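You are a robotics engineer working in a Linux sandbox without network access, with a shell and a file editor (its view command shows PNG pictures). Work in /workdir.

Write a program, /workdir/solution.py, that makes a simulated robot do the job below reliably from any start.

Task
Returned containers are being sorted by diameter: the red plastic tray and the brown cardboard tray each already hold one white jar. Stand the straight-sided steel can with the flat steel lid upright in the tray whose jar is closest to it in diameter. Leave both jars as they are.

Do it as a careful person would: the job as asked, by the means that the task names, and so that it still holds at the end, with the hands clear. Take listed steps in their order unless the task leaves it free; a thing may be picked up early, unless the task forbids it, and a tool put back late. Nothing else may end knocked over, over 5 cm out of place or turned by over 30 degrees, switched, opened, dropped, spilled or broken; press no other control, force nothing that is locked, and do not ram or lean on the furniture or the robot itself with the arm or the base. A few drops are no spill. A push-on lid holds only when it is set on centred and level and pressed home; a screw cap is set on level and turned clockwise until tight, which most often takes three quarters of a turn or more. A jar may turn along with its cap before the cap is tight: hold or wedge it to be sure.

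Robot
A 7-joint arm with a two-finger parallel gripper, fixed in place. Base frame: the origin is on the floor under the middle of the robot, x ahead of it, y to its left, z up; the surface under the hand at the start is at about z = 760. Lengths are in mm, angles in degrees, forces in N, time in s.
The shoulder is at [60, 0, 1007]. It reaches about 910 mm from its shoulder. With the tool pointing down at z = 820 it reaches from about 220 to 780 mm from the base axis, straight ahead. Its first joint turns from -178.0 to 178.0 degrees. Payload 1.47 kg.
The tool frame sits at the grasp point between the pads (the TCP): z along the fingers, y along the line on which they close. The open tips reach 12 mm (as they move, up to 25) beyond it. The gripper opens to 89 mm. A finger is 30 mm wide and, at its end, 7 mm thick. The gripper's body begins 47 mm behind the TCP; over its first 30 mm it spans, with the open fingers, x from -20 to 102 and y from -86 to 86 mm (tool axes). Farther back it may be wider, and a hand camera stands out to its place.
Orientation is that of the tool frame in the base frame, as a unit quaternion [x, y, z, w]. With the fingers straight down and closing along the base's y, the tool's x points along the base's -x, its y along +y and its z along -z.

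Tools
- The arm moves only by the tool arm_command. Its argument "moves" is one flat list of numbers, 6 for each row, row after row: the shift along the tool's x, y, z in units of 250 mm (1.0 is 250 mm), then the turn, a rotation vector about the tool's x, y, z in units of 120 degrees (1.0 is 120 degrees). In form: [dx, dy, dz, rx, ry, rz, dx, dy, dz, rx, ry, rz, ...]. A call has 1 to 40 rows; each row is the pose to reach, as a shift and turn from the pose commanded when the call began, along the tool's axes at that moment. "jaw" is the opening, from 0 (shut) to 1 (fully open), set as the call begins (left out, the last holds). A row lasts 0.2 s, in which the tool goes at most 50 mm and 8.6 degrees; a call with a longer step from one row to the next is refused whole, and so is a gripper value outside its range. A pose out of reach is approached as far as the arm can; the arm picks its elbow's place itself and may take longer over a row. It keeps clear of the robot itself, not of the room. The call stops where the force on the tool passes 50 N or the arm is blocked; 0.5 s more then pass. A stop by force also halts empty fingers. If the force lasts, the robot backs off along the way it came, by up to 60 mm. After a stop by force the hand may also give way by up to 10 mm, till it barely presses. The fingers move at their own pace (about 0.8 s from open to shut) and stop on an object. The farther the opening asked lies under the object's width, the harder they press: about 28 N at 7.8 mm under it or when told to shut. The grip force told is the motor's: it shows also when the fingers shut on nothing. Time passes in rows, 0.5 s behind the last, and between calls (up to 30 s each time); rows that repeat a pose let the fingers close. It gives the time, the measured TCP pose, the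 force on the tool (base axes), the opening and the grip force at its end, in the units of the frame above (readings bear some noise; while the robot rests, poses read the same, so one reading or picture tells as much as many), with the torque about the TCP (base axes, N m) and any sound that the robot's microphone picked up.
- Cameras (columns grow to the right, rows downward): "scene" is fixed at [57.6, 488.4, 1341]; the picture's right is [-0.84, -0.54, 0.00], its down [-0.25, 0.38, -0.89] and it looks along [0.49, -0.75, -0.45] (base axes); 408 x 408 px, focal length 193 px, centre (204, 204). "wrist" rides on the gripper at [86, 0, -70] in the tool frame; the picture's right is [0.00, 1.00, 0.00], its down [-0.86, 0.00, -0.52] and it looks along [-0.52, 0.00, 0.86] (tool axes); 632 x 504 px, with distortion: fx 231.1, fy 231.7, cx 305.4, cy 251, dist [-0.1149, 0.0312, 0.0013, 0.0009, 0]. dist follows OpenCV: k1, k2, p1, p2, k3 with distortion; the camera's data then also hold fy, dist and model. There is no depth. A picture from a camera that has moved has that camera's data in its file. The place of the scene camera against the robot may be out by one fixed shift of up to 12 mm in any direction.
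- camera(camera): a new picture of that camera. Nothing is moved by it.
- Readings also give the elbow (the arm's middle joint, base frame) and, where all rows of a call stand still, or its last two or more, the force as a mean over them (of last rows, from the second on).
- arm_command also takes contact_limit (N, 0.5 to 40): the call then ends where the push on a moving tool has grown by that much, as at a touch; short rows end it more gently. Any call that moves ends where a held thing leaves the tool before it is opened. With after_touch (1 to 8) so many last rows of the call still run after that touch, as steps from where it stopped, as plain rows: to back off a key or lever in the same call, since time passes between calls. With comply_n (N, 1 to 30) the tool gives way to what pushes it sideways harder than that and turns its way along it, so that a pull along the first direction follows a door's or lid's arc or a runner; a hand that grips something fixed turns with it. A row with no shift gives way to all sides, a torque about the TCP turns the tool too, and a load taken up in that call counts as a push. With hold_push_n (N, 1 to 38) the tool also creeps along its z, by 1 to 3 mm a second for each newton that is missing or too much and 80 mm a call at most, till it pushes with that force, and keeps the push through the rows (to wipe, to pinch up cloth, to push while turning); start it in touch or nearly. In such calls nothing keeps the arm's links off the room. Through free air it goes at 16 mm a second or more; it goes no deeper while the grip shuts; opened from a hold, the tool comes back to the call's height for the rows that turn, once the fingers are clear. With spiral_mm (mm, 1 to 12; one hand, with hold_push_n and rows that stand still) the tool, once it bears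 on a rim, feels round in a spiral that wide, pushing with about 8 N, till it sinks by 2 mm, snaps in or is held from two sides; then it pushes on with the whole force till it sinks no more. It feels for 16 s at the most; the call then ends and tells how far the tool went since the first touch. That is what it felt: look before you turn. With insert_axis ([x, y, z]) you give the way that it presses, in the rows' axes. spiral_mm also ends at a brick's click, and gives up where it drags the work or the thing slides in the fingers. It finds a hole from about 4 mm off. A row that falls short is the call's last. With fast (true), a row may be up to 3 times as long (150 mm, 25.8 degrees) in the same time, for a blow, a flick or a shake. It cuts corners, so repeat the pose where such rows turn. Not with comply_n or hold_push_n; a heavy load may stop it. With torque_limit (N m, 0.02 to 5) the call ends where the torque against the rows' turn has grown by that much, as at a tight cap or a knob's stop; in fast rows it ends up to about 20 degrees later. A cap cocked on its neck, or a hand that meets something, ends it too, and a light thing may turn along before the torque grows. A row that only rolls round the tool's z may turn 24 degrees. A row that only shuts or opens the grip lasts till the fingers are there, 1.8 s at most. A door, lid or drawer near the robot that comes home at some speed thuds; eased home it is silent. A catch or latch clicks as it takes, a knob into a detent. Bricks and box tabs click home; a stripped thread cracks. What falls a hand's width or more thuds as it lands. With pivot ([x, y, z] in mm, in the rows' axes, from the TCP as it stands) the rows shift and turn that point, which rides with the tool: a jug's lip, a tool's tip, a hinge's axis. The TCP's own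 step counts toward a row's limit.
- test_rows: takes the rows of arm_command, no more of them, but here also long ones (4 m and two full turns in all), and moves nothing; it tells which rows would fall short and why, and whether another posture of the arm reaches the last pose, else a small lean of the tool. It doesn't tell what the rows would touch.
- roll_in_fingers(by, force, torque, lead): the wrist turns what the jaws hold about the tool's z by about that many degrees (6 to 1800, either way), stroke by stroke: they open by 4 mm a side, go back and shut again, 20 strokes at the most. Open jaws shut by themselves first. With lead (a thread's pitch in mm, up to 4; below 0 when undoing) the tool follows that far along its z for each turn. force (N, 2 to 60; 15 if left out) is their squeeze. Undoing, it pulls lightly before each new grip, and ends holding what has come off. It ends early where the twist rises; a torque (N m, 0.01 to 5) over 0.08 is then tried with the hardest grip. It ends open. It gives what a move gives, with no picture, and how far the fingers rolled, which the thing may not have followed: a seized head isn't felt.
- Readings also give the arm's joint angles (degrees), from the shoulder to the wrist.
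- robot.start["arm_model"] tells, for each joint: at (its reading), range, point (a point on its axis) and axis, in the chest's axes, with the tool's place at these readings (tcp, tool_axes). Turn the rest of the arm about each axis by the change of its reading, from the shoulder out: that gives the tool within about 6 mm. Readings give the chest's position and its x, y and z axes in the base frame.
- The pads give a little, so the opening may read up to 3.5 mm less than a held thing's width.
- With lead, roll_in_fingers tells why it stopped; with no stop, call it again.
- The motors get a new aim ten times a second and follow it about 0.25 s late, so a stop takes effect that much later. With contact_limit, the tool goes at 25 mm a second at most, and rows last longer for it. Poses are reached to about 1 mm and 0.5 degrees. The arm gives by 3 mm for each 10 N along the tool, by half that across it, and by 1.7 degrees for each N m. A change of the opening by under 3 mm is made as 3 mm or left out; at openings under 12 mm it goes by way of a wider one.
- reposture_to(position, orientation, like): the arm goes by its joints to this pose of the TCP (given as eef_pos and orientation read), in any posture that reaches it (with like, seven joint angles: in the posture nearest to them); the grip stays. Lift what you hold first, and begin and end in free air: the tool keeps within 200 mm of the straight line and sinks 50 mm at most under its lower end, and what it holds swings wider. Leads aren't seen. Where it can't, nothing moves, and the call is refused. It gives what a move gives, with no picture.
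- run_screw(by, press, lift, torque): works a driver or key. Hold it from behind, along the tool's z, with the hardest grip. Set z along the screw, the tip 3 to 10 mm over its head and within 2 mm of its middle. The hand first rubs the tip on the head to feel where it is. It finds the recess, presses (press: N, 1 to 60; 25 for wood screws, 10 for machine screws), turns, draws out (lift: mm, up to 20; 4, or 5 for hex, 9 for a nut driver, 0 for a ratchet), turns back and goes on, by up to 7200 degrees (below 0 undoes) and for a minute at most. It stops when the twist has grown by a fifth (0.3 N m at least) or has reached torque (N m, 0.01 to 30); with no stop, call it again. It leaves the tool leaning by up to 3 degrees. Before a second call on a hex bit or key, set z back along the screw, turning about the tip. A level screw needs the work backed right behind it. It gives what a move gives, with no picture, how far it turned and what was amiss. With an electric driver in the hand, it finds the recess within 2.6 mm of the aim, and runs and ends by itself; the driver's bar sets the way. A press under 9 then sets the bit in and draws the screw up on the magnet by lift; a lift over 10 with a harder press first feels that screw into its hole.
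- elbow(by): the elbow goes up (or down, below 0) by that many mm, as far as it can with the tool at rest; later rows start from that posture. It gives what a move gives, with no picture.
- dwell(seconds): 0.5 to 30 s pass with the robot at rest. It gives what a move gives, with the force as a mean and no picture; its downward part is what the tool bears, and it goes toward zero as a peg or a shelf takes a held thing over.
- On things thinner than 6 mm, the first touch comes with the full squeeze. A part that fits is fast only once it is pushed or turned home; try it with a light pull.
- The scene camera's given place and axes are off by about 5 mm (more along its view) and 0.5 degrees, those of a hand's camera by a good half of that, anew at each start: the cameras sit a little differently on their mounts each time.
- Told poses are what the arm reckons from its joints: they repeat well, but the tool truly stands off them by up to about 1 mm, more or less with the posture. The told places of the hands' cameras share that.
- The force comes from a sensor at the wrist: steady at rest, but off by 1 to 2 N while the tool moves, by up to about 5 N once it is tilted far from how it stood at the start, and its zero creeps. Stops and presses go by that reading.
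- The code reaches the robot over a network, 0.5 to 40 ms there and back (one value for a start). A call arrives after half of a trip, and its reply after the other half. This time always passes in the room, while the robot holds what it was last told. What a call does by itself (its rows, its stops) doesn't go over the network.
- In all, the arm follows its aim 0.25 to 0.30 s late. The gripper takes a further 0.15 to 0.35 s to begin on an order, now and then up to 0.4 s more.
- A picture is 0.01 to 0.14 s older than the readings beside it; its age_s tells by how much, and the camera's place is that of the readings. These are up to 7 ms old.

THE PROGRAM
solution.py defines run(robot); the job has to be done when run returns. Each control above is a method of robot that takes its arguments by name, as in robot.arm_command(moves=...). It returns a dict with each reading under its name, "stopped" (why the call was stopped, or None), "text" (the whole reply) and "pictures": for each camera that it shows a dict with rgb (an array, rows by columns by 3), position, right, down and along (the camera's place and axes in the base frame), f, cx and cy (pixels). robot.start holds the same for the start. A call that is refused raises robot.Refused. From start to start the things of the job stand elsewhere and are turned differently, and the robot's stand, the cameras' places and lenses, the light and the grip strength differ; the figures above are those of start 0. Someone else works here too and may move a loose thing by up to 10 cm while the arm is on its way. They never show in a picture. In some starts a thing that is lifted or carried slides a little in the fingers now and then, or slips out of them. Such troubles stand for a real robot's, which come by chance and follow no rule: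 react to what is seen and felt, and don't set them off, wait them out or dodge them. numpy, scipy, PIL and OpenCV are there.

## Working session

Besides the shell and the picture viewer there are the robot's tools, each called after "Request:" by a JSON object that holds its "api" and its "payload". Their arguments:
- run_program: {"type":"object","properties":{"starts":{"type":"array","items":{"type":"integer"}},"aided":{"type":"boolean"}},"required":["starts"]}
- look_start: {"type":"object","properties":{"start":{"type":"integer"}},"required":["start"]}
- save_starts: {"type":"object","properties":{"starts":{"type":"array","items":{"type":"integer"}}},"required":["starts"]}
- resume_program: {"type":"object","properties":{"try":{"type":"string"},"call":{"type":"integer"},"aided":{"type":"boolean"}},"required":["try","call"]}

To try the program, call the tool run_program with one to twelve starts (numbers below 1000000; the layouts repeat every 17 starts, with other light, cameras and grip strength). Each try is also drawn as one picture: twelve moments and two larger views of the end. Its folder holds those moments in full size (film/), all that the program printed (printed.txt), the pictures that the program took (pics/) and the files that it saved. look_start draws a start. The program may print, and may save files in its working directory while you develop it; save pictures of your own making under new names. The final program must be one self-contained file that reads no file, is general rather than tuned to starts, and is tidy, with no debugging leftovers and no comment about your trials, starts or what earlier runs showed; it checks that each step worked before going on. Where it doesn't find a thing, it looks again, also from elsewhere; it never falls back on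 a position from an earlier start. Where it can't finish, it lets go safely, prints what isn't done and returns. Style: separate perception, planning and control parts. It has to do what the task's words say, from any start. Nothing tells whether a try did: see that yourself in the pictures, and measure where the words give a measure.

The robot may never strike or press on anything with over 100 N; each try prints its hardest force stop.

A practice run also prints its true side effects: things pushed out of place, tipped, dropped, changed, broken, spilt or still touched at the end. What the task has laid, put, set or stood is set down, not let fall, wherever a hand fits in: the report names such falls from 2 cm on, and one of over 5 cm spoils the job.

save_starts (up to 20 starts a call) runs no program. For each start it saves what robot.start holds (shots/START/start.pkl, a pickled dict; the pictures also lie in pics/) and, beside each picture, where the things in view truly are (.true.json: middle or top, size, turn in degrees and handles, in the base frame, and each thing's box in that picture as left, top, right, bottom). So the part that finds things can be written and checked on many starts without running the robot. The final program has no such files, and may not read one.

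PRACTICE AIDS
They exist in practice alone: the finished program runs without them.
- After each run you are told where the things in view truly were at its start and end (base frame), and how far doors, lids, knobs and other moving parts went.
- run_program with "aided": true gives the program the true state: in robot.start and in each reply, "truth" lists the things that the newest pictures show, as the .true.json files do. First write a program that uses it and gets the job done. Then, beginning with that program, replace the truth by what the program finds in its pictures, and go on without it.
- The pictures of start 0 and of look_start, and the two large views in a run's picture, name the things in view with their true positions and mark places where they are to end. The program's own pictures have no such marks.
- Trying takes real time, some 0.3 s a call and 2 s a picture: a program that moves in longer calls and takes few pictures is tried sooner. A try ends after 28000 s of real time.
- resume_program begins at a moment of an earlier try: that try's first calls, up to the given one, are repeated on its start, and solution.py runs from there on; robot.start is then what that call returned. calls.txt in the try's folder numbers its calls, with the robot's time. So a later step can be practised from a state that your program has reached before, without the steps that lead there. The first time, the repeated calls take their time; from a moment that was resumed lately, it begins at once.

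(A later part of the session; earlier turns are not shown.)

View /workdir/tmp/scene1.png

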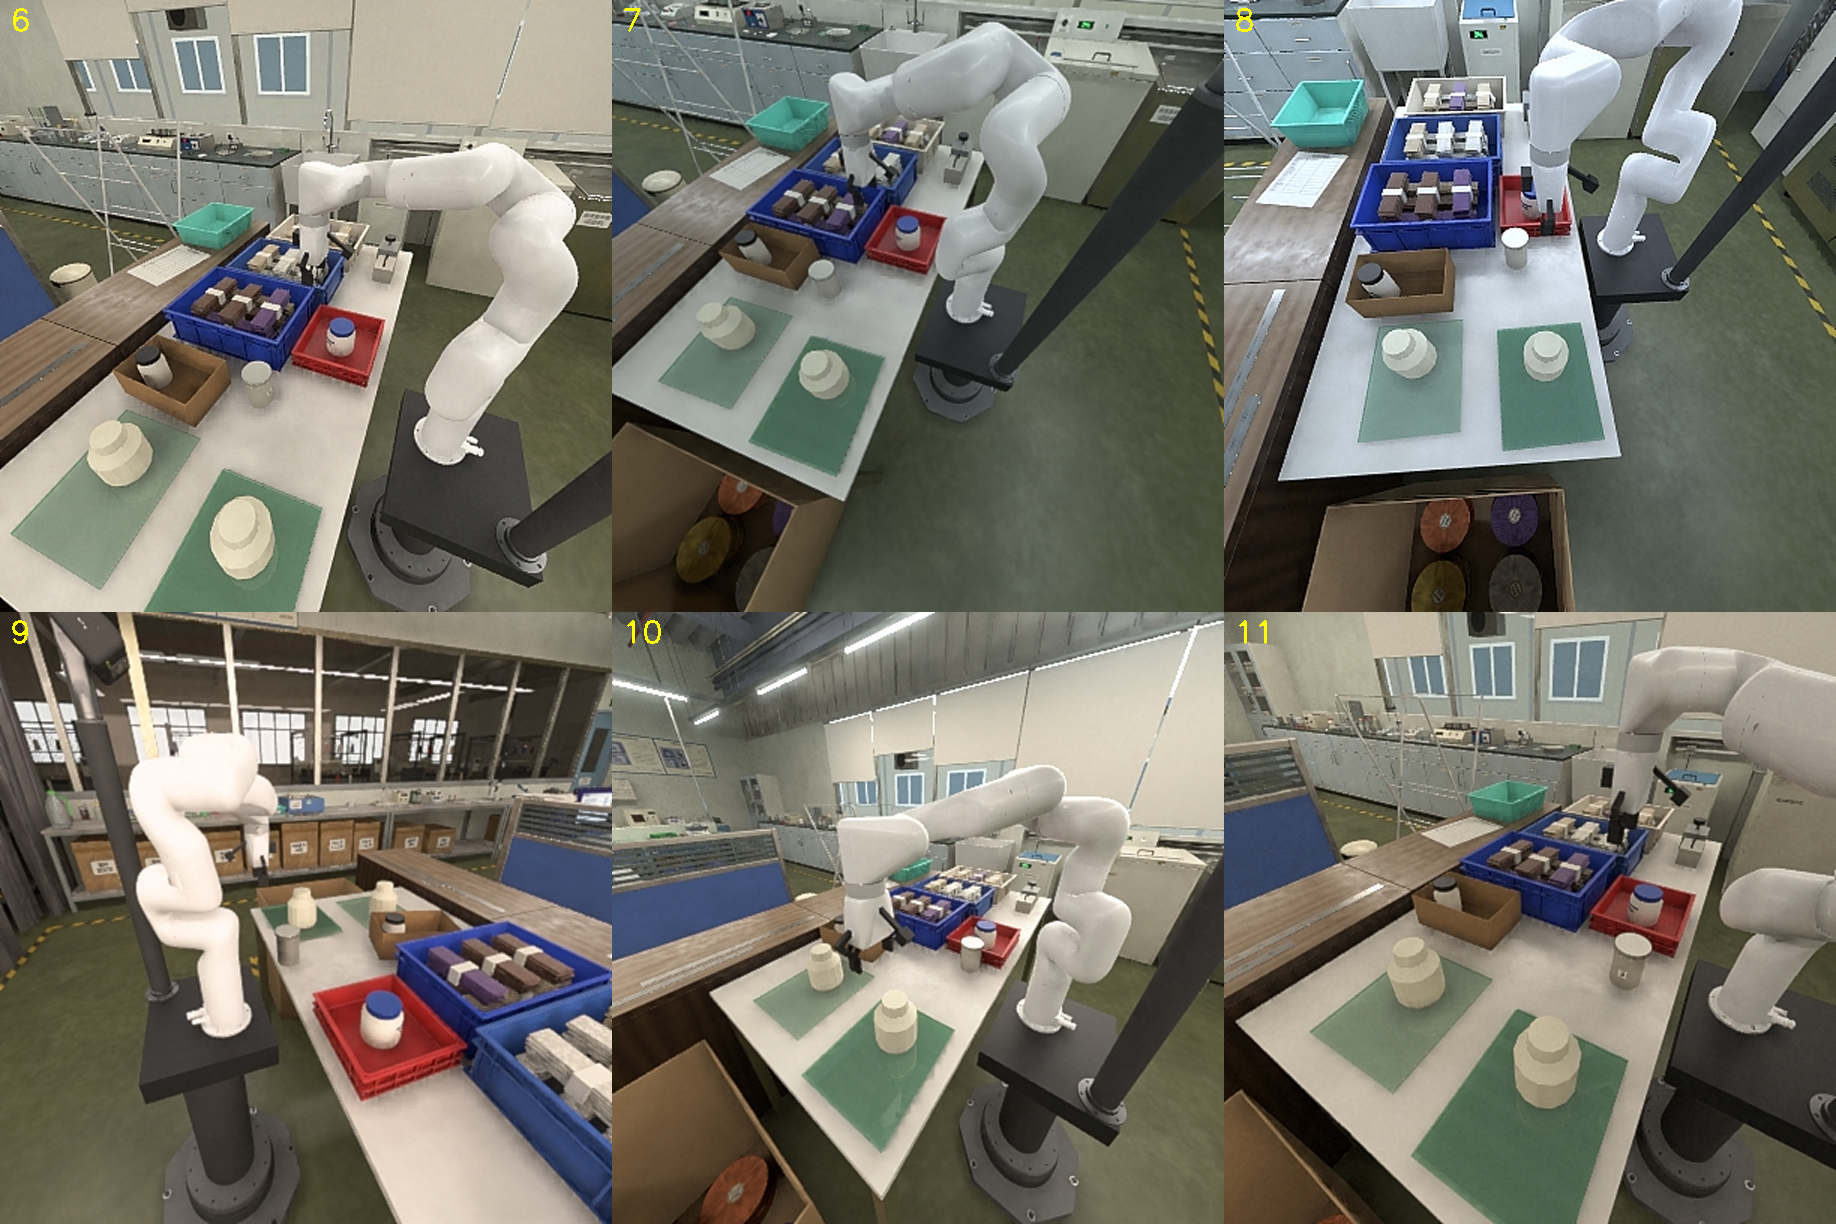

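View /workdir/tmp/scene2.png

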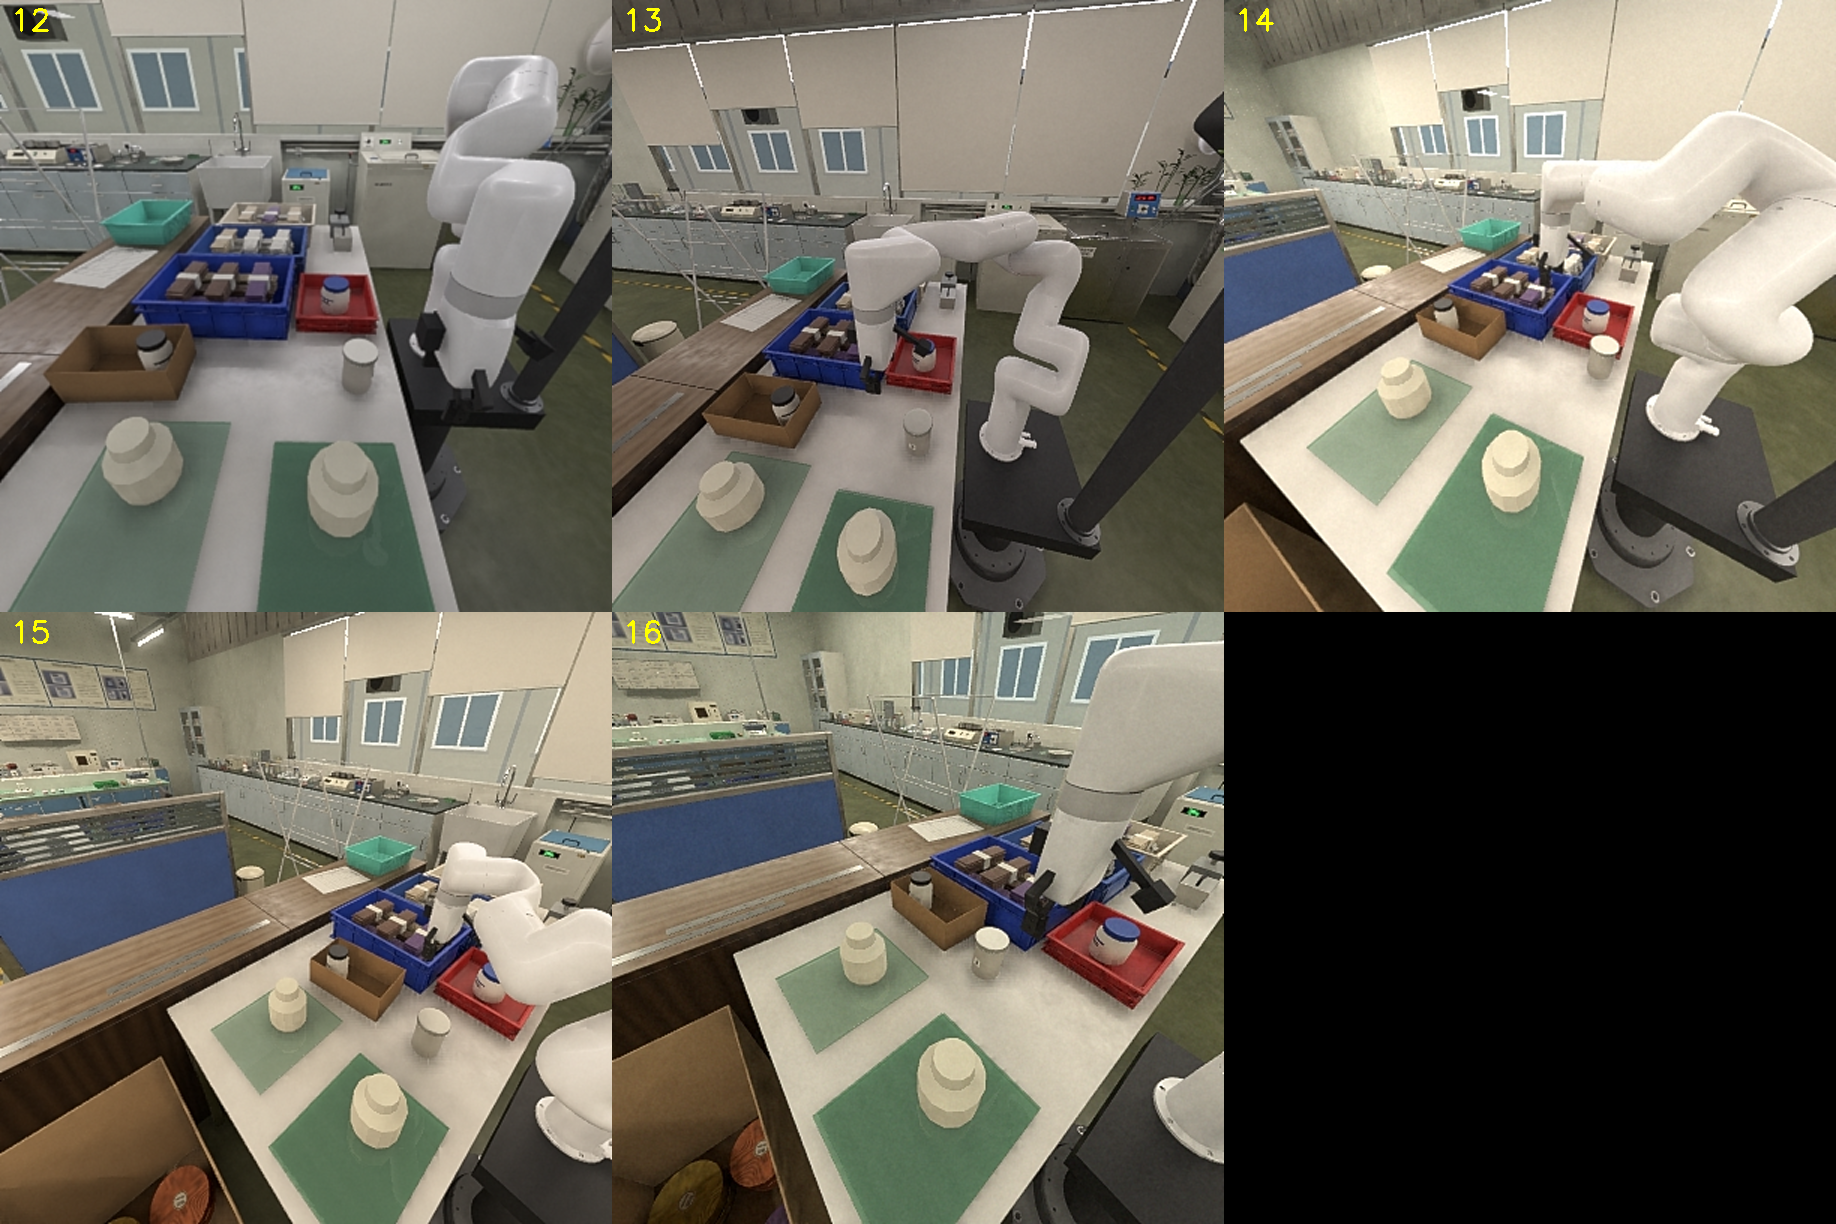

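View /workdir/tmp/wrist1.png

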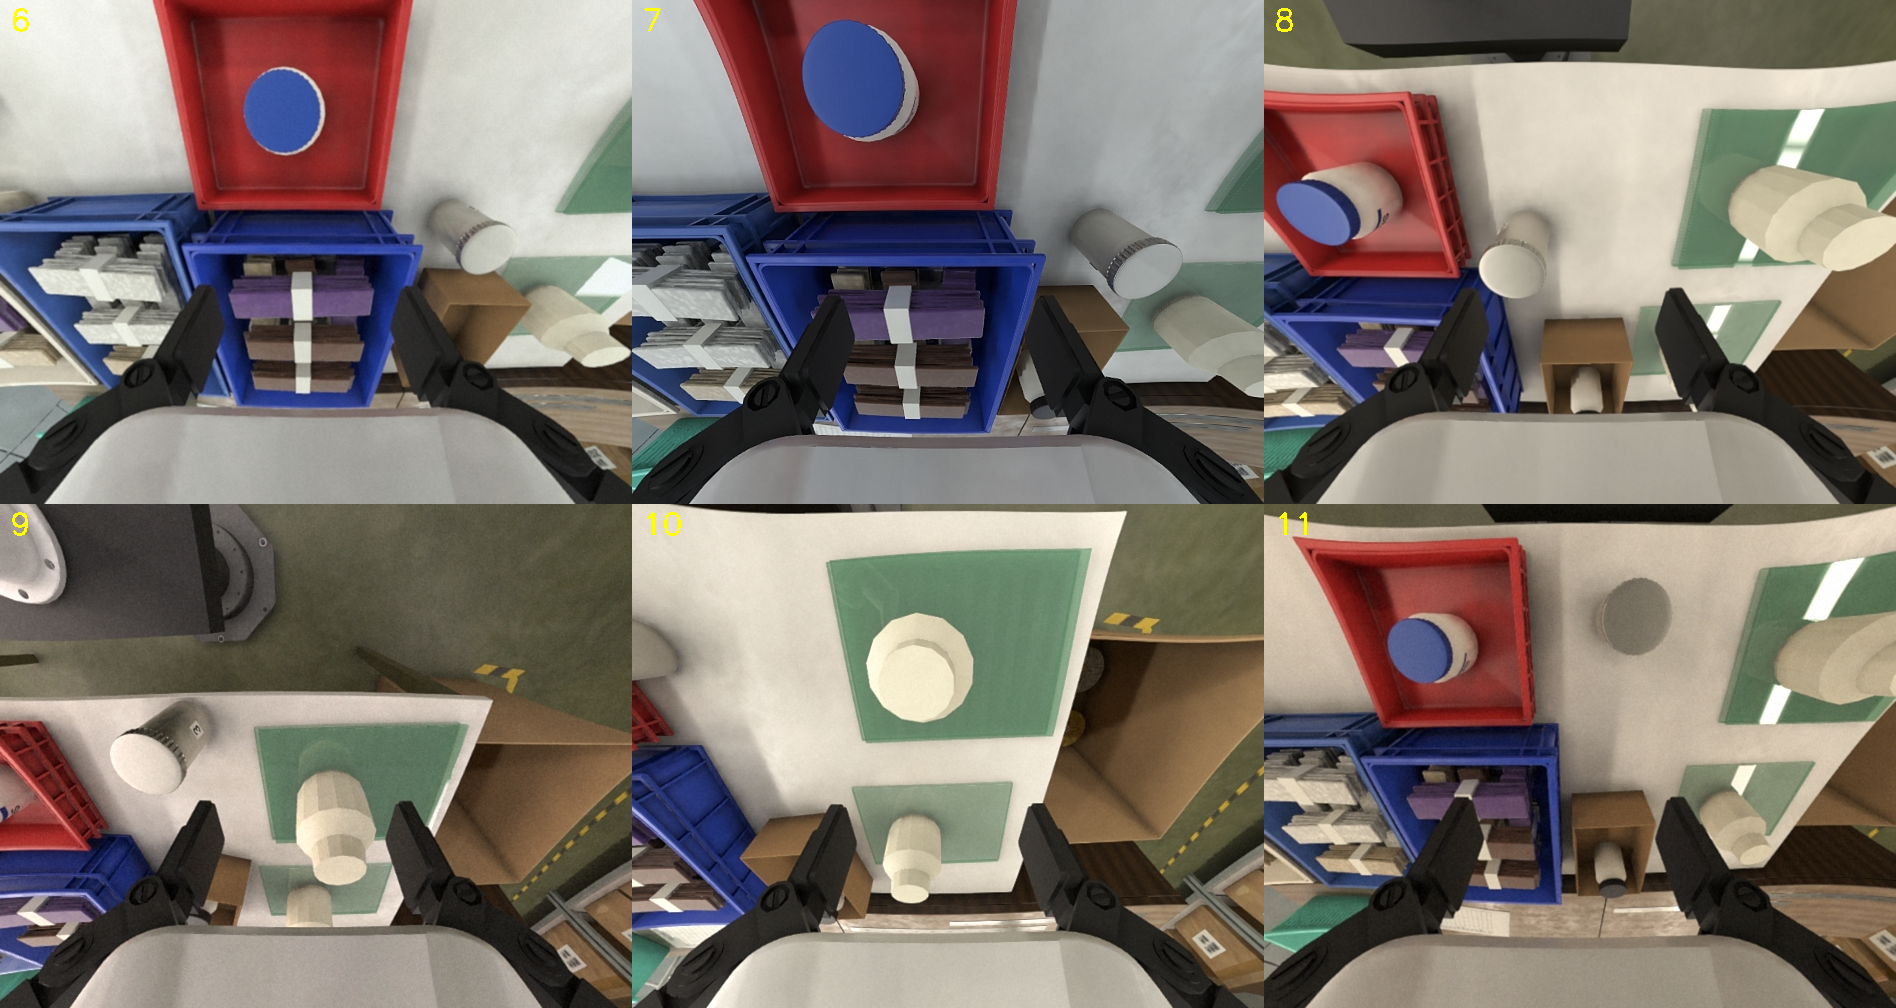

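View /workdir/tmp/wrist2.png

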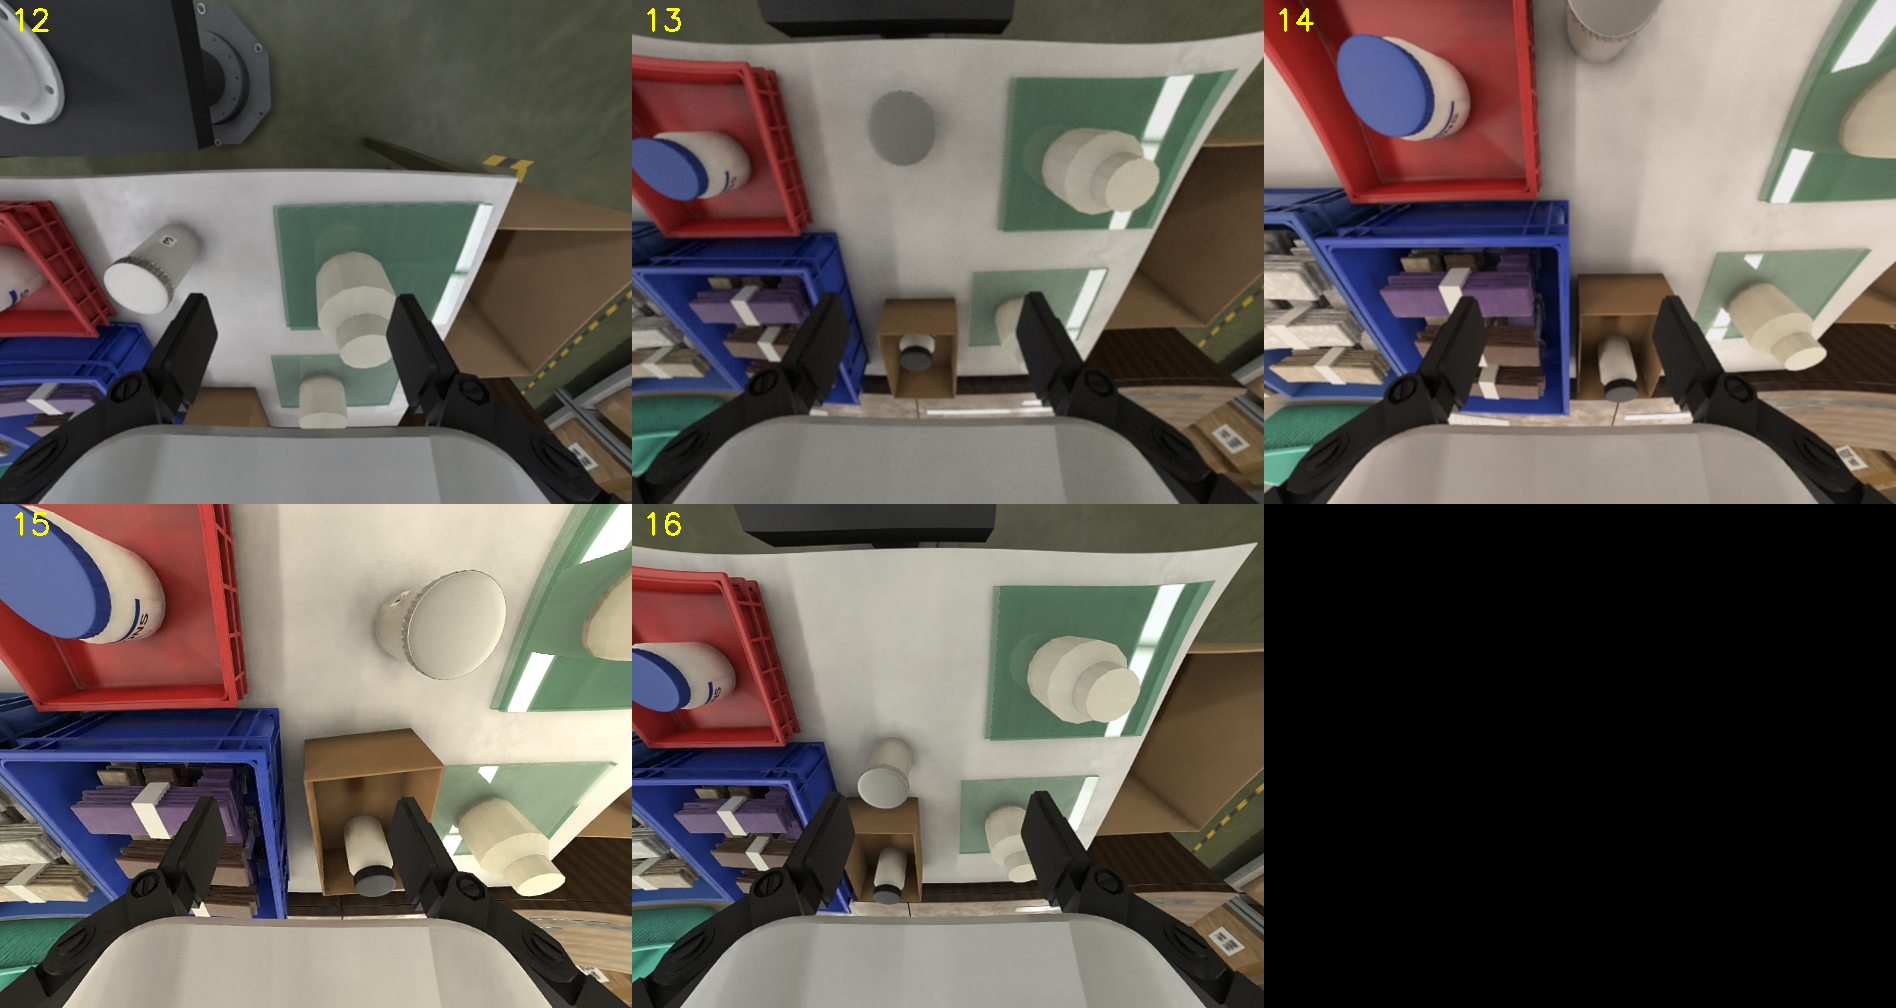

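```bash
cd /workdir; mkdir -p dev; cat > dev/kin_test.py <<'E'
import pickle,numpy as np
from scipy.spatial.transform import Rotation as Rot
np.set_printoptions(precision=1,suppress=True,linewidth=150)
def fk(m,q):
    R=np.eye(3);t=np.zeros(3);pts=[]
    for a,p,ax,qq in zip(m['at'],m['point'],m['axis'],q):
        p=np.array(p);ax=np.array(ax);ax/=np.linalg.norm(ax)
        pts.append(R@p+t)
        Ri=Rot.from_rotvec(ax*np.radians(qq-a)).as_matrix()
        t=R@(p-Ri@p)+t;R=R@Ri
    return R@np.array(m['tcp'])+t,R@np.array(m['tool_axes']).T,np.array(pts)
for i in range(17):
    s=pickle.load(open(f'shots/{i}/start.pkl','rb'));m=s['arm_model']
    w=s['pictures']['wrist'];R=Rot.from_quat(s['orientation']).as_matrix()
    print(i,s['joint angles'],s['elbow'],R.T@(w['position']-s['eef_pos']),(R.T@w['along']).round(3)*100,w['f'],w['cx'],w['cy'],w['dist'][0])
    if i in(0,5):
        for q in ([0]*7,[0,0,0,90,0,90,0],[0,0,0,90,0,60,0]):
            p,R,pts=fk(m,q);print(q,p,R.round(2).tolist(),pts.round().tolist())
        print(m['range'])
E
python3 dev/kin_test.py
```

```text
0 [-93.2, -48.1, 61.9, 118.9, 41.0, 89.1, 137.3] [118.1, 198.9, 1220.8] [ 86.2  -0.5 -69.9] [-51.7  -0.1  85.6] 231.1 305.4 251.0 -0.1149
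[0, 0, 0, 0, 0, 0, 0] [-41.    0.1 882.4] [[-1.0, -0.0, -0.0], [0.0, -1.0, 0.0], [-0.0, 0.0, 1.0]] [[60.0, 0.0, 0.0], [60.0, 0.0, 0.0], [60.0, 0.0, 293.0], [112.0, -0.0, 293.0], [35.0, 0.0, 636.0], [35.0, 0.0, 636.0], [-41.0, 0.0, 733.0]]
[0, 0, 0, 90, 0, 90, 0] [531.    0.  123.7] [[1.0, 0.0, 0.0], [0.0, -1.0, -0.0], [0.0, 0.0, -1.0]] [[60.0, 0.0, 0.0], [60.0, 0.0, 0.0], [60.0, 0.0, 293.0], [112.0, -0.0, 293.0], [455.0, -0.0, 371.0], [455.0, -0.0, 371.0], [531.0, -0.0, 274.0]]
[0, 0, 0, 90, 0, 60, 0] [644.2   0.  194.8] [[0.87, 0.0, 0.5], [0.0, -1.0, -0.0], [0.5, 0.0, -0.87]] [[60.0, 0.0, 0.0], [60.0, 0.0, 0.0], [60.0, 0.0, 293.0], [112.0, -0.0, 293.0], [455.0, -0.0, 371.0], [455.0, -0.0, 371.0], [569.0, -0.0, 325.0]]
[[-175.0, 175.0], [-116.0, 118.0], [-175.0, 175.0], [-3.0, 181.0], [-175.0, 175.0], [-95.0, 178.0], [-175.0, 175.0]]
1 [59.4, -31.3, -25.6, 127.7, -13.1, 81.3, -140.8] [23.0, -108.0, 1281.9] [ 85.9  -0.4 -70. ] [-51.7  -0.1  85.6] 231.1 305.4 251.0 -0.1149
2 [49.6, -27.5, 0.3, 139.4, 0.2, 68.1, -130.2] [2.2, -67.0, 1291.0] [ 85.8   0.4 -69.8] [-51.8  -0.2  85.5] 231.1 305.4 251.0 -0.1149
3 [99.6, -51.0, -73.7, 105.9, -48.3, 92.1, -148.0] [146.0, -206.9, 1203.0] [ 85.8  -0.1 -70.2] [-51.7  -0.   85.6] 231.1 305.4 251.0 -0.1149
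4 [84.1, -42.2, -50.9, 116.9, -31.4, 92.4, -139.7] [82.8, -175.0, 1245.9] [ 86.    0.1 -69.9] [-51.7   0.1  85.6] 231.1 305.4 251.0 -0.1149
5 [34.1, 2.4, 4.8, 110.9, -0.3, 66.5, -141.0] [111.1, 40.0, 1298.1] [ 87.8   0.5 -69.2] [-51.5   0.   85.7] 231.1 305.4 251.0 -0.1149
[0, 0, 0, 0, 0, 0, 0] [-41.    0.  882.3] [[-1.0, -0.0, -0.0], [0.0, -1.0, 0.0], [-0.0, 0.0, 1.0]] [[60.0, 0.0, 0.0], [60.0, 0.0, 0.0], [60.0, 0.0, 293.0], [113.0, 0.0, 293.0], [35.0, -0.0, 636.0], [35.0, -0.0, 636.0], [-41.0, -0.0, 732.0]]
[0, 0, 0, 90, 0, 90, 0] [531.1   0.  123.7] [[1.0, 0.0, 0.0], [0.0, -1.0, 0.0], [0.0, -0.0, -1.0]] [[60.0, 0.0, 0.0], [60.0, 0.0, 0.0], [60.0, 0.0, 293.0], [113.0, 0.0, 293.0], [455.0, 0.0, 370.0], [455.0, 0.0, 370.0], [531.0, -0.0, 274.0]]
[0, 0, 0, 90, 0, 60, 0] [644.2   0.  194.8] [[0.87, 0.0, 0.5], [0.0, -1.0, 0.0], [0.5, -0.0, -0.87]] [[60.0, 0.0, 0.0], [60.0, 0.0, 0.0], [60.0, 0.0, 293.0], [113.0, 0.0, 293.0], [455.0, 0.0, 370.0], [455.0, 0.0, 370.0], [569.0, -0.0, 325.0]]
[[-175.0, 175.0], [-116.0, 118.0], [-175.0, 175.0], [-3.0, 181.0], [-175.0, 175.0], [-95.0, 178.0], [-175.0, 175.0]]
6 [-30.0, -5.5, 6.9, 109.2, 0.7, 76.3, 156.7] [83.9, -6.0, 1304.0] [ 86.5   0.4 -69.8] [-51.7  -0.1  85.6] 231.1 305.4 251.0 -0.1149
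7 [-47.8, -13.7, 26.7, 124.4, 6.5, 67.9, 155.5] [62.0, 32.9, 1303.1] [ 86.1   0.1 -70.1] [-51.4  -0.2  85.8] 231.1 305.4 251.0 -0.1149
8 [57.7, -36.3, -23.0, 138.0, -13.7, 76.3, -137.8] [5.0, -125.0, 1272.0] [ 86.1  -0.4 -69.9] [-51.9  -0.   85.5] 231.1 305.4 251.0 -0.1149
9 [61.8, -17.6, 0.2, 130.7, 0.1, 66.9, -118.1] [42.1, -34.0, 1302.0] [ 86.2   0.2 -69.9] [-51.6  -0.   85.6] 231.1 305.4 251.0 -0.1149
10 [43.0, 0.5, 3.1, 106.5, 0.0, 73.0, -133.9] [98.0, 39.9, 1299.9] [ 86.5   0.1 -69.9] [-51.8   0.   85.6] 231.1 305.4 251.0 -0.1149
11 [-80.8, -53.9, 46.2, 119.6, 36.5, 101.2, 139.0] [62.8, 219.1, 1209.0] [ 86.4  -0.2 -69.7] [-51.7  -0.   85.6] 231.1 305.4 251.0 -0.1149
12 [68.1, -16.4, -1.0, 128.8, -0.3, 67.6, -112.7] [49.1, -31.0, 1303.0] [ 86.2   0.3 -69.8] [-51.7  -0.1  85.6] 231.1 305.4 251.0 -0.1149
13 [66.9, -35.9, -33.9, 123.8, -19.1, 87.4, -140.8] [33.1, -137.1, 1270.1] [ 86.2   0.3 -69.9] [-51.8   0.1  85.6] 231.1 305.4 251.0 -0.1149
14 [-97.5, -47.2, 61.9, 118.5, 40.4, 89.0, 133.2] [132.0, 190.2, 1224.1] [ 86.5  -0.1 -69.8] [-51.8  -0.   85.6] 231.1 305.4 251.0 -0.1149
15 [80.3, 61.8, -116.3, 121.9, 52.4, 94.7, 129.9] [148.0, 235.9, 1166.1] [ 86.1  -0.2 -70. ] [-51.7  -0.   85.6] 231.1 305.4 251.0 -0.1149
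16 [69.7, -35.1, -33.2, 124.7, -18.4, 86.0, -137.1] [41.1, -134.0, 1272.1] [ 86.5  -0.1 -70. ] [-51.6  -0.1  85.7] 231.1 305.4 251.0 -0.1149
```

```bash
cd /workdir; cat > solution.py <<'E'
import pickle
import numpy as np
from scipy.spatial.transform import Rotation as Rot
np.set_printoptions(precision=1,suppress=True,linewidth=150)

def tool_frame(az, tilt):
    a,t=np.radians([az,tilt])
    base=np.array([[np.cos(t),0,np.sin(t)],[0,-1,0],[np.sin(t),0,-np.cos(t)]])
    return Rot.from_euler('z',a).as_matrix()@base

class Arm:
    def __init__(s,robot):
        s.r=robot; s.last=robot.start; s.log=[]
    @property
    def p(s): return np.array(s.last['eef_pos'],float)
    @property
    def R(s): return Rot.from_quat(s.last['orientation']).as_matrix()
    def note(s,tag,res):
        s.last=res
        print(tag,'|',res['text'].replace('\n','; ')[:420] if 0 else '',res['t'],res['eef_pos'],res['joint angles'],'F',res['ft_force'],'T',res['torque'],'w',res['gripper_width'],res['gripper_force'],res['stopped'],list(res.get('pictures',{})))
        s.log.append((tag,res))
    def move(s,p,R=None,step=45,tag='',**kw):
        R=s.R if R is None else R
        d=s.R.T@(np.array(p,float)-s.p); rv=np.degrees(Rot.from_matrix(s.R.T@R).as_rotvec())
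        n=int(max(np.ceil(np.linalg.norm(d)/step),np.ceil(np.linalg.norm(rv)/8),1))
        rows=[np.r_[d/250,rv/120]*k/n for k in range(1,n+1)]
        s.note(tag,s.r.arm_command(moves=np.ravel(rows).tolist(),**kw))
    def jaw(s,j):
        s.note('jaw',s.r.arm_command(moves=[0]*6,jaw=j))
    def cam_at(s,c,az=0,tilt=31,tag=''):
        R=tool_frame(az,tilt); s.move(np.array(c)-R@[86,0,-70],R,tag=tag)

def run(robot):
    a=Arm(robot)
    T={}
    def upd(res):
        for t in res.get('truth',[]):
            if 'centre' in t and 'webbing' not in t['name']: T[t['name']]=t
    upd(robot.start)
    R=tool_frame(0,31)
    a.note('rep',robot.reposture_to(position=(np.array([450,50,1220])-R@[86,0,-70]).tolist(),orientation=Rot.from_matrix(R).as_quat().tolist(),like=[0,-40,0,130,0,60,0]))
    a.note('cam',robot.camera(camera='wrist')); upd(a.last)
    print(a.last['text'])
    a.cam_at([740,80,1180],tag='B'); upd(a.last)
    print(a.last['text'])
    print(T)
    can=np.array(T['spare wash pot']['centre']); tray=np.array(T['card tray']['centre']); jar=np.array(T['reagent jar']['centre'])
    u=(tray-jar)[:2]; yaw=np.radians(T['card tray']['yaw']+90); ax=np.array([np.cos(yaw),np.sin(yaw)]); ax*=np.sign(ax@u)
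    goal=tray[:2]+ax*30
    far=np.hypot(*goal)>760
    tilt=30 if far else 0
    az=-80 if far and can[0]<450 else 0
    G=tool_frame(az,tilt)
    a.move([can[0],can[1],980],G,tag='hover')
    a.move([can[0],can[1],910],G,tag='hover2')
    a.move([can[0],can[1],855],G,tag='down',step=10,contact_limit=8)
    a.jaw(0)
    a.move([can[0],can[1],1000],G,tag='lift',step=25)
    if ax[0]<0: ax=-ax
    P=tool_frame(np.degrees(np.arctan2(ax[1],ax[0])),tilt)
    a.move([goal[0]-150,goal[1],1000],P,tag='carry1',step=30)
    a.move([goal[0],goal[1],1000],P,tag='carry',step=30)
    a.move([goal[0],goal[1],875],P,tag='lower',step=25)
    a.move([goal[0],goal[1],850],P,tag='touch',step=4,contact_limit=4)
    a.jaw(1)
    a.move([goal[0],goal[1],980],P,tag='up',step=25)
    a.cam_at([goal[0],goal[1],1130],tag='check')
    pickle.dump(a.log,open('log.pkl','wb'))
E
```

```text
(no output)
```

Request:
{"api": "run_program", "payload": {"starts": [3], "aided": true}}

```text
start 3: the program crashed; ended at 4 s after 2 calls; force stops 0; side effects: none; picture: runs/002_start3/film.png
truly, at the start (base frame, mm): spare wash pot middle [329.0, 116.0, 815.0], turned -72.0 degrees; card tray top [837.0, 108.0, 764.0], turned -104.0 degrees; webbing bundle middle [629.0, -180.0, 864.0], turned 92.0 degrees; jar lid middle [390.0, -200.0, 853.0], turned 90.0 degrees; pot lid middle [329.0, 116.0, 866.0], turned -72.0 degrees; webbing bundle middle [629.0, -180.0, 784.0], turned 90.0 degrees; webbing bundle middle [740.0, -107.0, 824.0], turned 179.0 degrees; webbing bundle middle [740.0, -180.0, 864.0], turned 91.0 degrees; trim jar middle [390.0, -200.0, 810.0], turned 90.0 degrees; jar lid middle [768.0, 120.0, 873.0], turned -104.0 degrees; webbing bundle middle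 [740.0, -180.0, 824.0], turned -179.0 degrees; reject tray middle [390.0, -200.0, 790.0], turned 90.0 degrees; sample crate middle [740.0, -180.0, 822.0], turned 90.0 degrees; webbing bundle middle [740.0, -180.0, 784.0], turned 92.0 degrees; reagent jar middle [768.0, 120.0, 820.0], turned -104.0 degrees; webbing bundle middle [740.0, -253.0, 824.0], turned 178.0 degrees
truly, at the end (base frame, mm): spare wash pot middle [329.0, 116.0, 815.0], turned -72.0 degrees; card tray top [837.0, 108.0, 764.0], turned -104.0 degrees; pot lid middle [329.0, 116.0, 866.0], turned -72.0 degrees; jar lid middle [390.0, -200.0, 853.0], turned 90.0 degrees; trim jar middle [390.0, -200.0, 810.0], turned 90.0 degrees; webbing bundle middle [629.0, -180.0, 864.0], turned 92.0 degrees; reject tray middle [390.0, -200.0, 790.0], turned 90.0 degrees; jar lid middle [768.0, 120.0, 873.0], turned -104.0 degrees; taped weight middle [400.0, 380.0, 844.0], turned 143.0 degrees
rep |  3.8 [412.2, 49.3, 1115.0] [6.6, -48.2, 3.2, 143.2, -3.3, 54.5, 10.6] F [0.0, 0.0, -0.3] T [0.0, 0.0, -0.01] w 88.8 0.1 None []
Traceback (most recent call last):
  File "solution.py", line 42, in run
    a.note('cam',robot.camera(camera='wrist')); upd(a.last)
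    ~~~~~~^^^^^^^^^^^^^^^^^^^^^^^^^^^^^^^^^^^^
  File "solution.py", line 20, in note
    print(tag,'|',res['text'].replace('\n','; ')[:420] if 0 else '',res['t'],res['eef_pos'],res['joint angles'],'F',res['ft_force'],'T',res['torque'],'w',res['gripper_width'],res['gripper_force'],res['stopped'],list(res.get('pictures',{})))
                                                                    ~~~^^^^^
KeyError: 't'
```

```bash
cd /workdir; python3 - <<'E'
s=open('solution.py').read()
s=s.replace("a.note('cam',robot.camera(camera='wrist')); upd(a.last)\n    print(a.last['text'])","c=robot.camera(camera='wrist'); upd(c); print(c.keys(),c['text'])")
open('solution.py','w').write(s)
E
```

```text
(no output)
```

Request:
{"api": "run_program", "payload": {"starts": [3], "aided": true}}

```text
start 3: the program ran to its end; ended at 31 s after 15 calls; force stops 0; side effects: none; picture: runs/003_start3/film.png
truly, at the start (base frame, mm): spare wash pot middle [329.0, 116.0, 815.0], turned -72.0 degrees; card tray top [837.0, 108.0, 764.0], turned -104.0 degrees; webbing bundle middle [629.0, -180.0, 864.0], turned 92.0 degrees; jar lid middle [390.0, -200.0, 853.0], turned 90.0 degrees; pot lid middle [329.0, 116.0, 866.0], turned -72.0 degrees; webbing bundle middle [629.0, -180.0, 784.0], turned 90.0 degrees; webbing bundle middle [740.0, -107.0, 824.0], turned 179.0 degrees; webbing bundle middle [740.0, -180.0, 864.0], turned 91.0 degrees; trim jar middle [390.0, -200.0, 810.0], turned 90.0 degrees; jar lid middle [768.0, 120.0, 873.0], turned -104.0 degrees; webbing bundle middle [740.0, -180.0, 824.0], turned -179.0 degrees; reject tray middle [390.0, -200.0, 790.0], turned 90.0 degrees; sample crate middle [740.0, -180.0, 822.0], turned 90.0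 degrees; webbing bundle middle [740.0, -180.0, 784.0], turned 92.0 degrees; reagent jar middle [768.0, 120.0, 820.0], turned -104.0 degrees; webbing bundle middle [740.0, -253.0, 824.0], turned 178.0 degrees
truly, at the end (base frame, mm): spare wash pot middle [866.0, 99.0, 819.0], turned -6.0 degrees; card tray top [837.0, 108.0, 764.0], turned -104.0 degrees; pot lid middle [866.0, 99.0, 870.0], turned -6.0 degrees; jar lid middle [768.0, 120.0, 873.0], turned -104.0 degrees; reagent jar middle [768.0, 120.0, 820.0], turned -104.0 degrees; card tray middle [837.0, 108.0, 810.0], turned -104.0 degrees; webbing bundle middle [740.0, -107.0, 824.0], turned 179.0 degrees; webbing bundle middle [851.0, -180.0, 864.0], turned 89.0 degrees; webbing bundle middle [740.0, -180.0, 864.0], turned 91.0 degrees; taped weight middle [740.0, 350.0, 836.0], turned 144.0 degrees; webbing bundle middle [740.0, -180.0, 824.0], turned -179.0 degrees; webbing bundle middle [851.0, -180.0, 784.0], turned 88.0 degrees; sample crate middle [740.0, -180.0, 822.0], turned 90.0 degrees; webbing bundle middle [629.0, -180.0, 864.0], turned 92.0 degrees; glass sheet middle [740.0, 390.0, 764.0], turned 92.0 degrees; webbing bundle middle [740.0, -253.0, 824.0], turned 178.0 degrees
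 0, 'foot_top_z': [760.0, 820.0]}, 'sample crate': {'name': 'sample crate', 'centre': [740.0, -180.0, 822.0], 'size': [284.0, 404.0, 125.0], 'yaw': 90.0, 'tilt': 0, 'foot_top_z': [760.0, 885.0]}, 'reagent jar': {'name': 'reagent jar', 'centre': [768.0, 120.0, 820.0], 'size': [72.0, 72.0, 112.0], 'yaw': -104.0, 'tilt': 0, 'foot_top_z': [764.0, 876.0]}, 'taped weight': {'name': 'taped weight', 'centre': [740.0, 350.0, 836.0], 'size': [108.0, 105.0, 136.0], 'yaw': 144.0, 'tilt': 0, 'foot_top_z': [768.0, 904.0]}, 'card tray': {'name': 'card tray', 'centre': [837.0, 108.0, 810.0], 'size': [160.0, 260.0, 100.0], 'yaw': -104.0, 'tilt': 0, 'foot_top_z': [760.0, 860.0]}}
hover |  9.9 [329.7, 114.6, 977.7] [13.7, -27.2, 25.4, 140.9, -15.9, 77.8, 120.2] F [-0.1, 0.3, 0.0] T [-0.01, 0.0, 0.02] w 88.8 0.1 None []
hover2 |  10.8 [328.8, 116.6, 910.6] [12.5, -21.7, 28.1, 147.7, -17.6, 67.1, 127.0] F [-0.3, 0.0, -0.1] T [0.03, -0.03, 0.04] w 88.8 0.0 None []
down |  13.6 [328.6, 115.5, 854.3] [10.3, -14.1, 30.4, 151.6, -22.4, 57.9, 134.1] F [0.0, 0.3, -0.1] T [-0.01, 0.01, 0.02] w 88.8 0.1 None []
jaw |  15.2 [328.7, 115.6, 854.5] [10.3, -14.2, 30.3, 151.7, -22.4, 57.7, 133.8] F [0.1, 0.3, 0.1] T [-0.01, 0.02, -0.01] w 79.2 27.3 None []
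lift |  17.0 [328.9, 116.3, 1000.2] [14.4, -27.9, 24.7, 137.8, -15.9, 81.7, 119.2] F [0.0, 0.4, -3.4] T [-0.06, 0.01, 0.0] w 79.2 27.7 None []
carry1 |  20.2 [717.7, 100.7, 999.3] [0.7, 19.6, 12.5, 96.8, -27.0, 39.5, 42.8] F [0.2, 0.5, -2.9] T [-0.03, 0.01, -0.03] w 79.2 27.6 None []
carry |  22.0 [860.0, 99.6, 1000.6] [8.6, 65.8, 8.9, 20.4, -21.7, 67.3, 28.1] F [-0.2, -0.1, -2.3] T [-0.01, 0.01, -0.02] w 79.2 27.8 None []
lower |  23.9 [866.3, 101.1, 872.4] [6.6, 62.0, 6.6, 48.1, -24.7, 44.0, 36.3] F [-0.8, 0.1, -3.4] T [-0.01, -0.1, 0.01] w 79.2 27.4 None []
touch |  25.9 [866.6, 100.6, 858.2] [6.3, 62.7, 6.4, 49.3, -24.8, 41.9, 36.3] F [0.7, 0.2, -1.5] T [-0.01, 0.01, -0.04] w 79.2 27.6 stopped in row 6: the force on the tool changed by as much as was asked; the commanded pose now lies on the row's line, as far along as the tool got []
jaw |  27.0 [866.7, 100.7, 858.5] [6.5, 63.2, 6.4, 48.0, -24.6, 43.0, 35.9] F [0.3, 0.2, 0.0] T [-0.02, 0.04, -0.02] w 88.8 0.1 None []
up |  28.7 [865.4, 101.1, 979.6] [9.0, 67.4, 6.3, 20.7, -19.2, 65.0, 28.2] F [0.3, 0.3, -0.1] T [-0.05, 0.03, -0.04] w 88.8 0.1 None []
check |  30.6 [829.1, 99.6, 1024.5] [3.6, 41.7, 8.2, 60.2, -12.8, 48.2, 14.2] F [0.0, -0.2, 0.0] T [0.02, 0.01, 0.0] w 88.8 0.1 None []
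```

View /workdir/runs/003_start3/film.png

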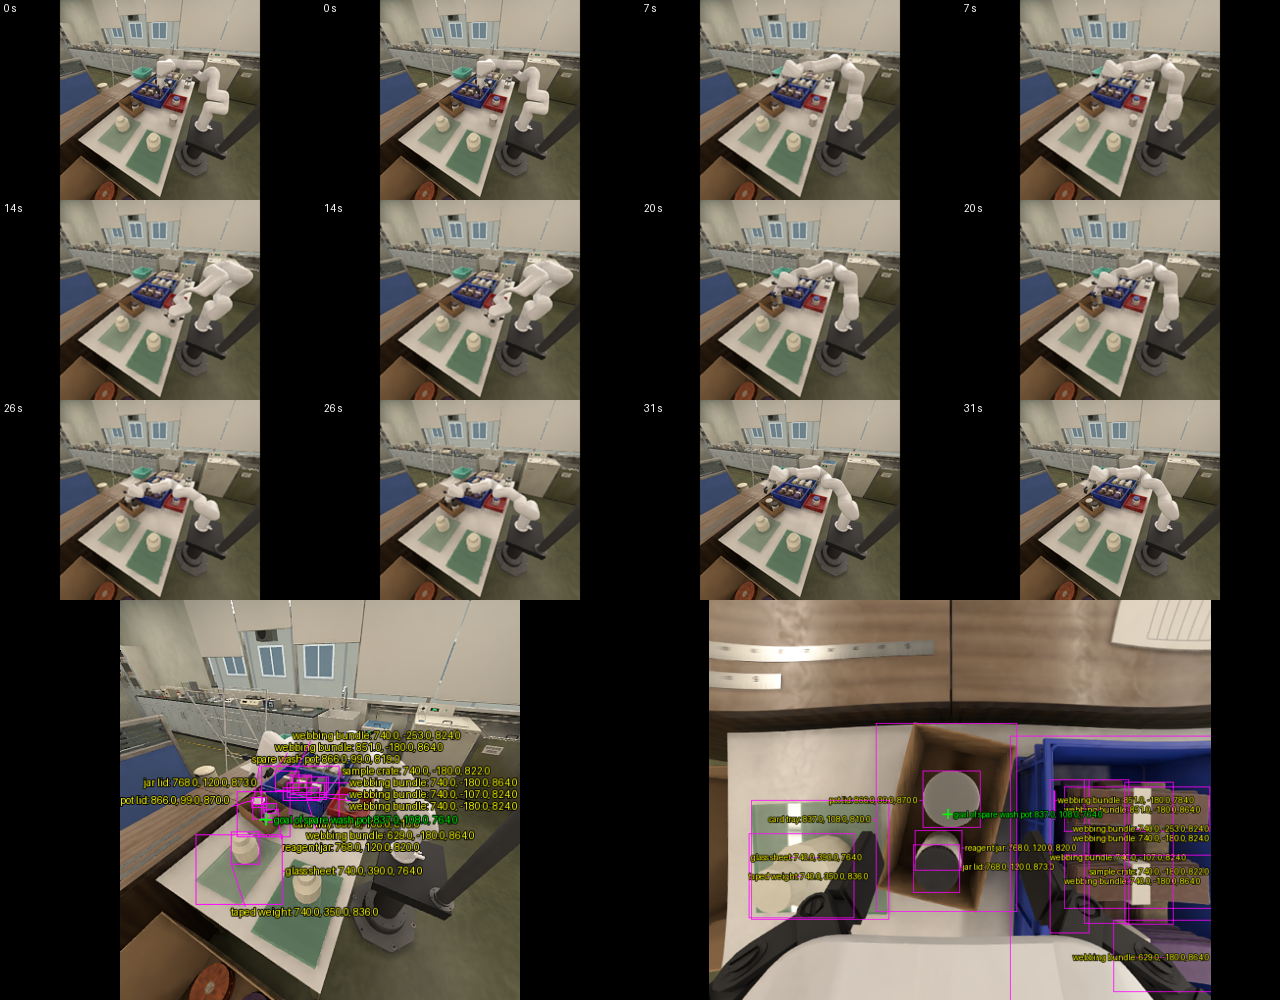

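```bash
cd /workdir; ls runs/003_start3 runs/003_start3/pics runs/003_start3/film; head -c 1500 runs/003_start3/printed.txt; cat runs/003_start3/calls.txt | cut -c1-200
```

```text
runs/003_start3:
calls.txt
film
film.png
log.pkl
pics
printed.txt
solution.py

runs/003_start3/film:
00_0s.png
01_0s.png
02_7s.png
03_7s.png
04_14s.png
05_14s.png
06_20s.png
07_20s.png
08_26s.png
09_26s.png
10_31s.png
11_31s.png

runs/003_start3/pics:
000_scene.json
000_scene.png
000_wrist.json
000_wrist.png
002_wrist.json
002_wrist.png
rep |  3.8 [412.3, 49.9, 1116.1] [7.1, -48.0, 2.9, 142.9, -3.6, 54.7, 11.0] F [0.0, 0.1, 0.3] T [-0.02, 0.03, -0.02] w 88.8 0.1 None []
dict_keys(['stopped', 'text', 'taken', 'truth', 'pictures']) taken
B |  6.6 [702.4, 81.0, 1077.2] [4.6, 10.8, 4.0, 97.6, -7.6, 41.1, 12.8] F [0.1, -0.2, -0.1] T [0.02, 0.02, 0.01] w 88.8 0.1 None []
t: 6.6
eef_pos: [702.4, 81.0, 1077.2]
orientation: [0.964, -0.001, 0.267, 0.0]
ft_force: [0.1, -0.2, -0.1]
torque: [0.02, 0.02, 0.01]
gripper_width: 88.8
gripper_force: 0.1
joint angles: [4.6, 10.8, 4.0, 97.6, -7.6, 41.1, 12.8]
elbow: [166.0, 12.1, 1284.9]
joints allow a turn about the tool's z of: [170.0, -190.0]
chest position: [0.0, -0.2, 1007.0]
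chest axes: [[1.0, 0.0, 0.0], [0.0, 1.0, 0.0], [0.0, 0.0, 1.0]]
{'spare wash pot': {'name': 'spare wash pot', 'centre': [329.0, 116.0, 815.0], 'size': [72.0, 72.0, 110.0], 'yaw': -72.0, 'tilt': 0, 'foot_top_z': [760.0, 870.0]}, 'jar lid': {'name': 'jar lid', 'centre': [768.0, 120.0, 873.0], 'size': [65.0, 63.0, 17.0], 'yaw': -104.0, 'tilt': 0, 'foot_top_z': [864.0, 881.0]}, 'pot lid': {'name': 'pot lid', 'centre': [329.0, 116.0, 866.0], 'size': [80.0, 78.0, 14.0], 'yaw': -72.0, 'tilt': 0, 'foot_top_z': [859.0, 873.0]}, 'trim jar': {'name': 'trim jar', 'centre': [390.0, -200.0, 810.0], 'size': [90.0, 90.0, 92.0], 'yaw': 90.0, 'tilt': 0, 'foot_top_z': [764.0, 856.0]}, 'reject tray': {'name': 'reject tray', 'centre': [390.0, -200.0, 790.0], 'size': [244.0, 224.0, 60.0], 'yaw': 90.0, 'tilt': 0, 'foot_top_z1 3.8 s reposture_to
2 3.8 s camera
3 6.6 s arm_command
4 9.9 s arm_command
5 10.8 s arm_command
6 13.6 s arm_command
7 15.2 s arm_command
8 17.0 s arm_command
9 20.2 s arm_command
10 22.0 s arm_command
11 23.9 s arm_command
12 25.9 s arm_command
13 27.0 s arm_command
14 28.7 s arm_command
15 30.6 s arm_command
```

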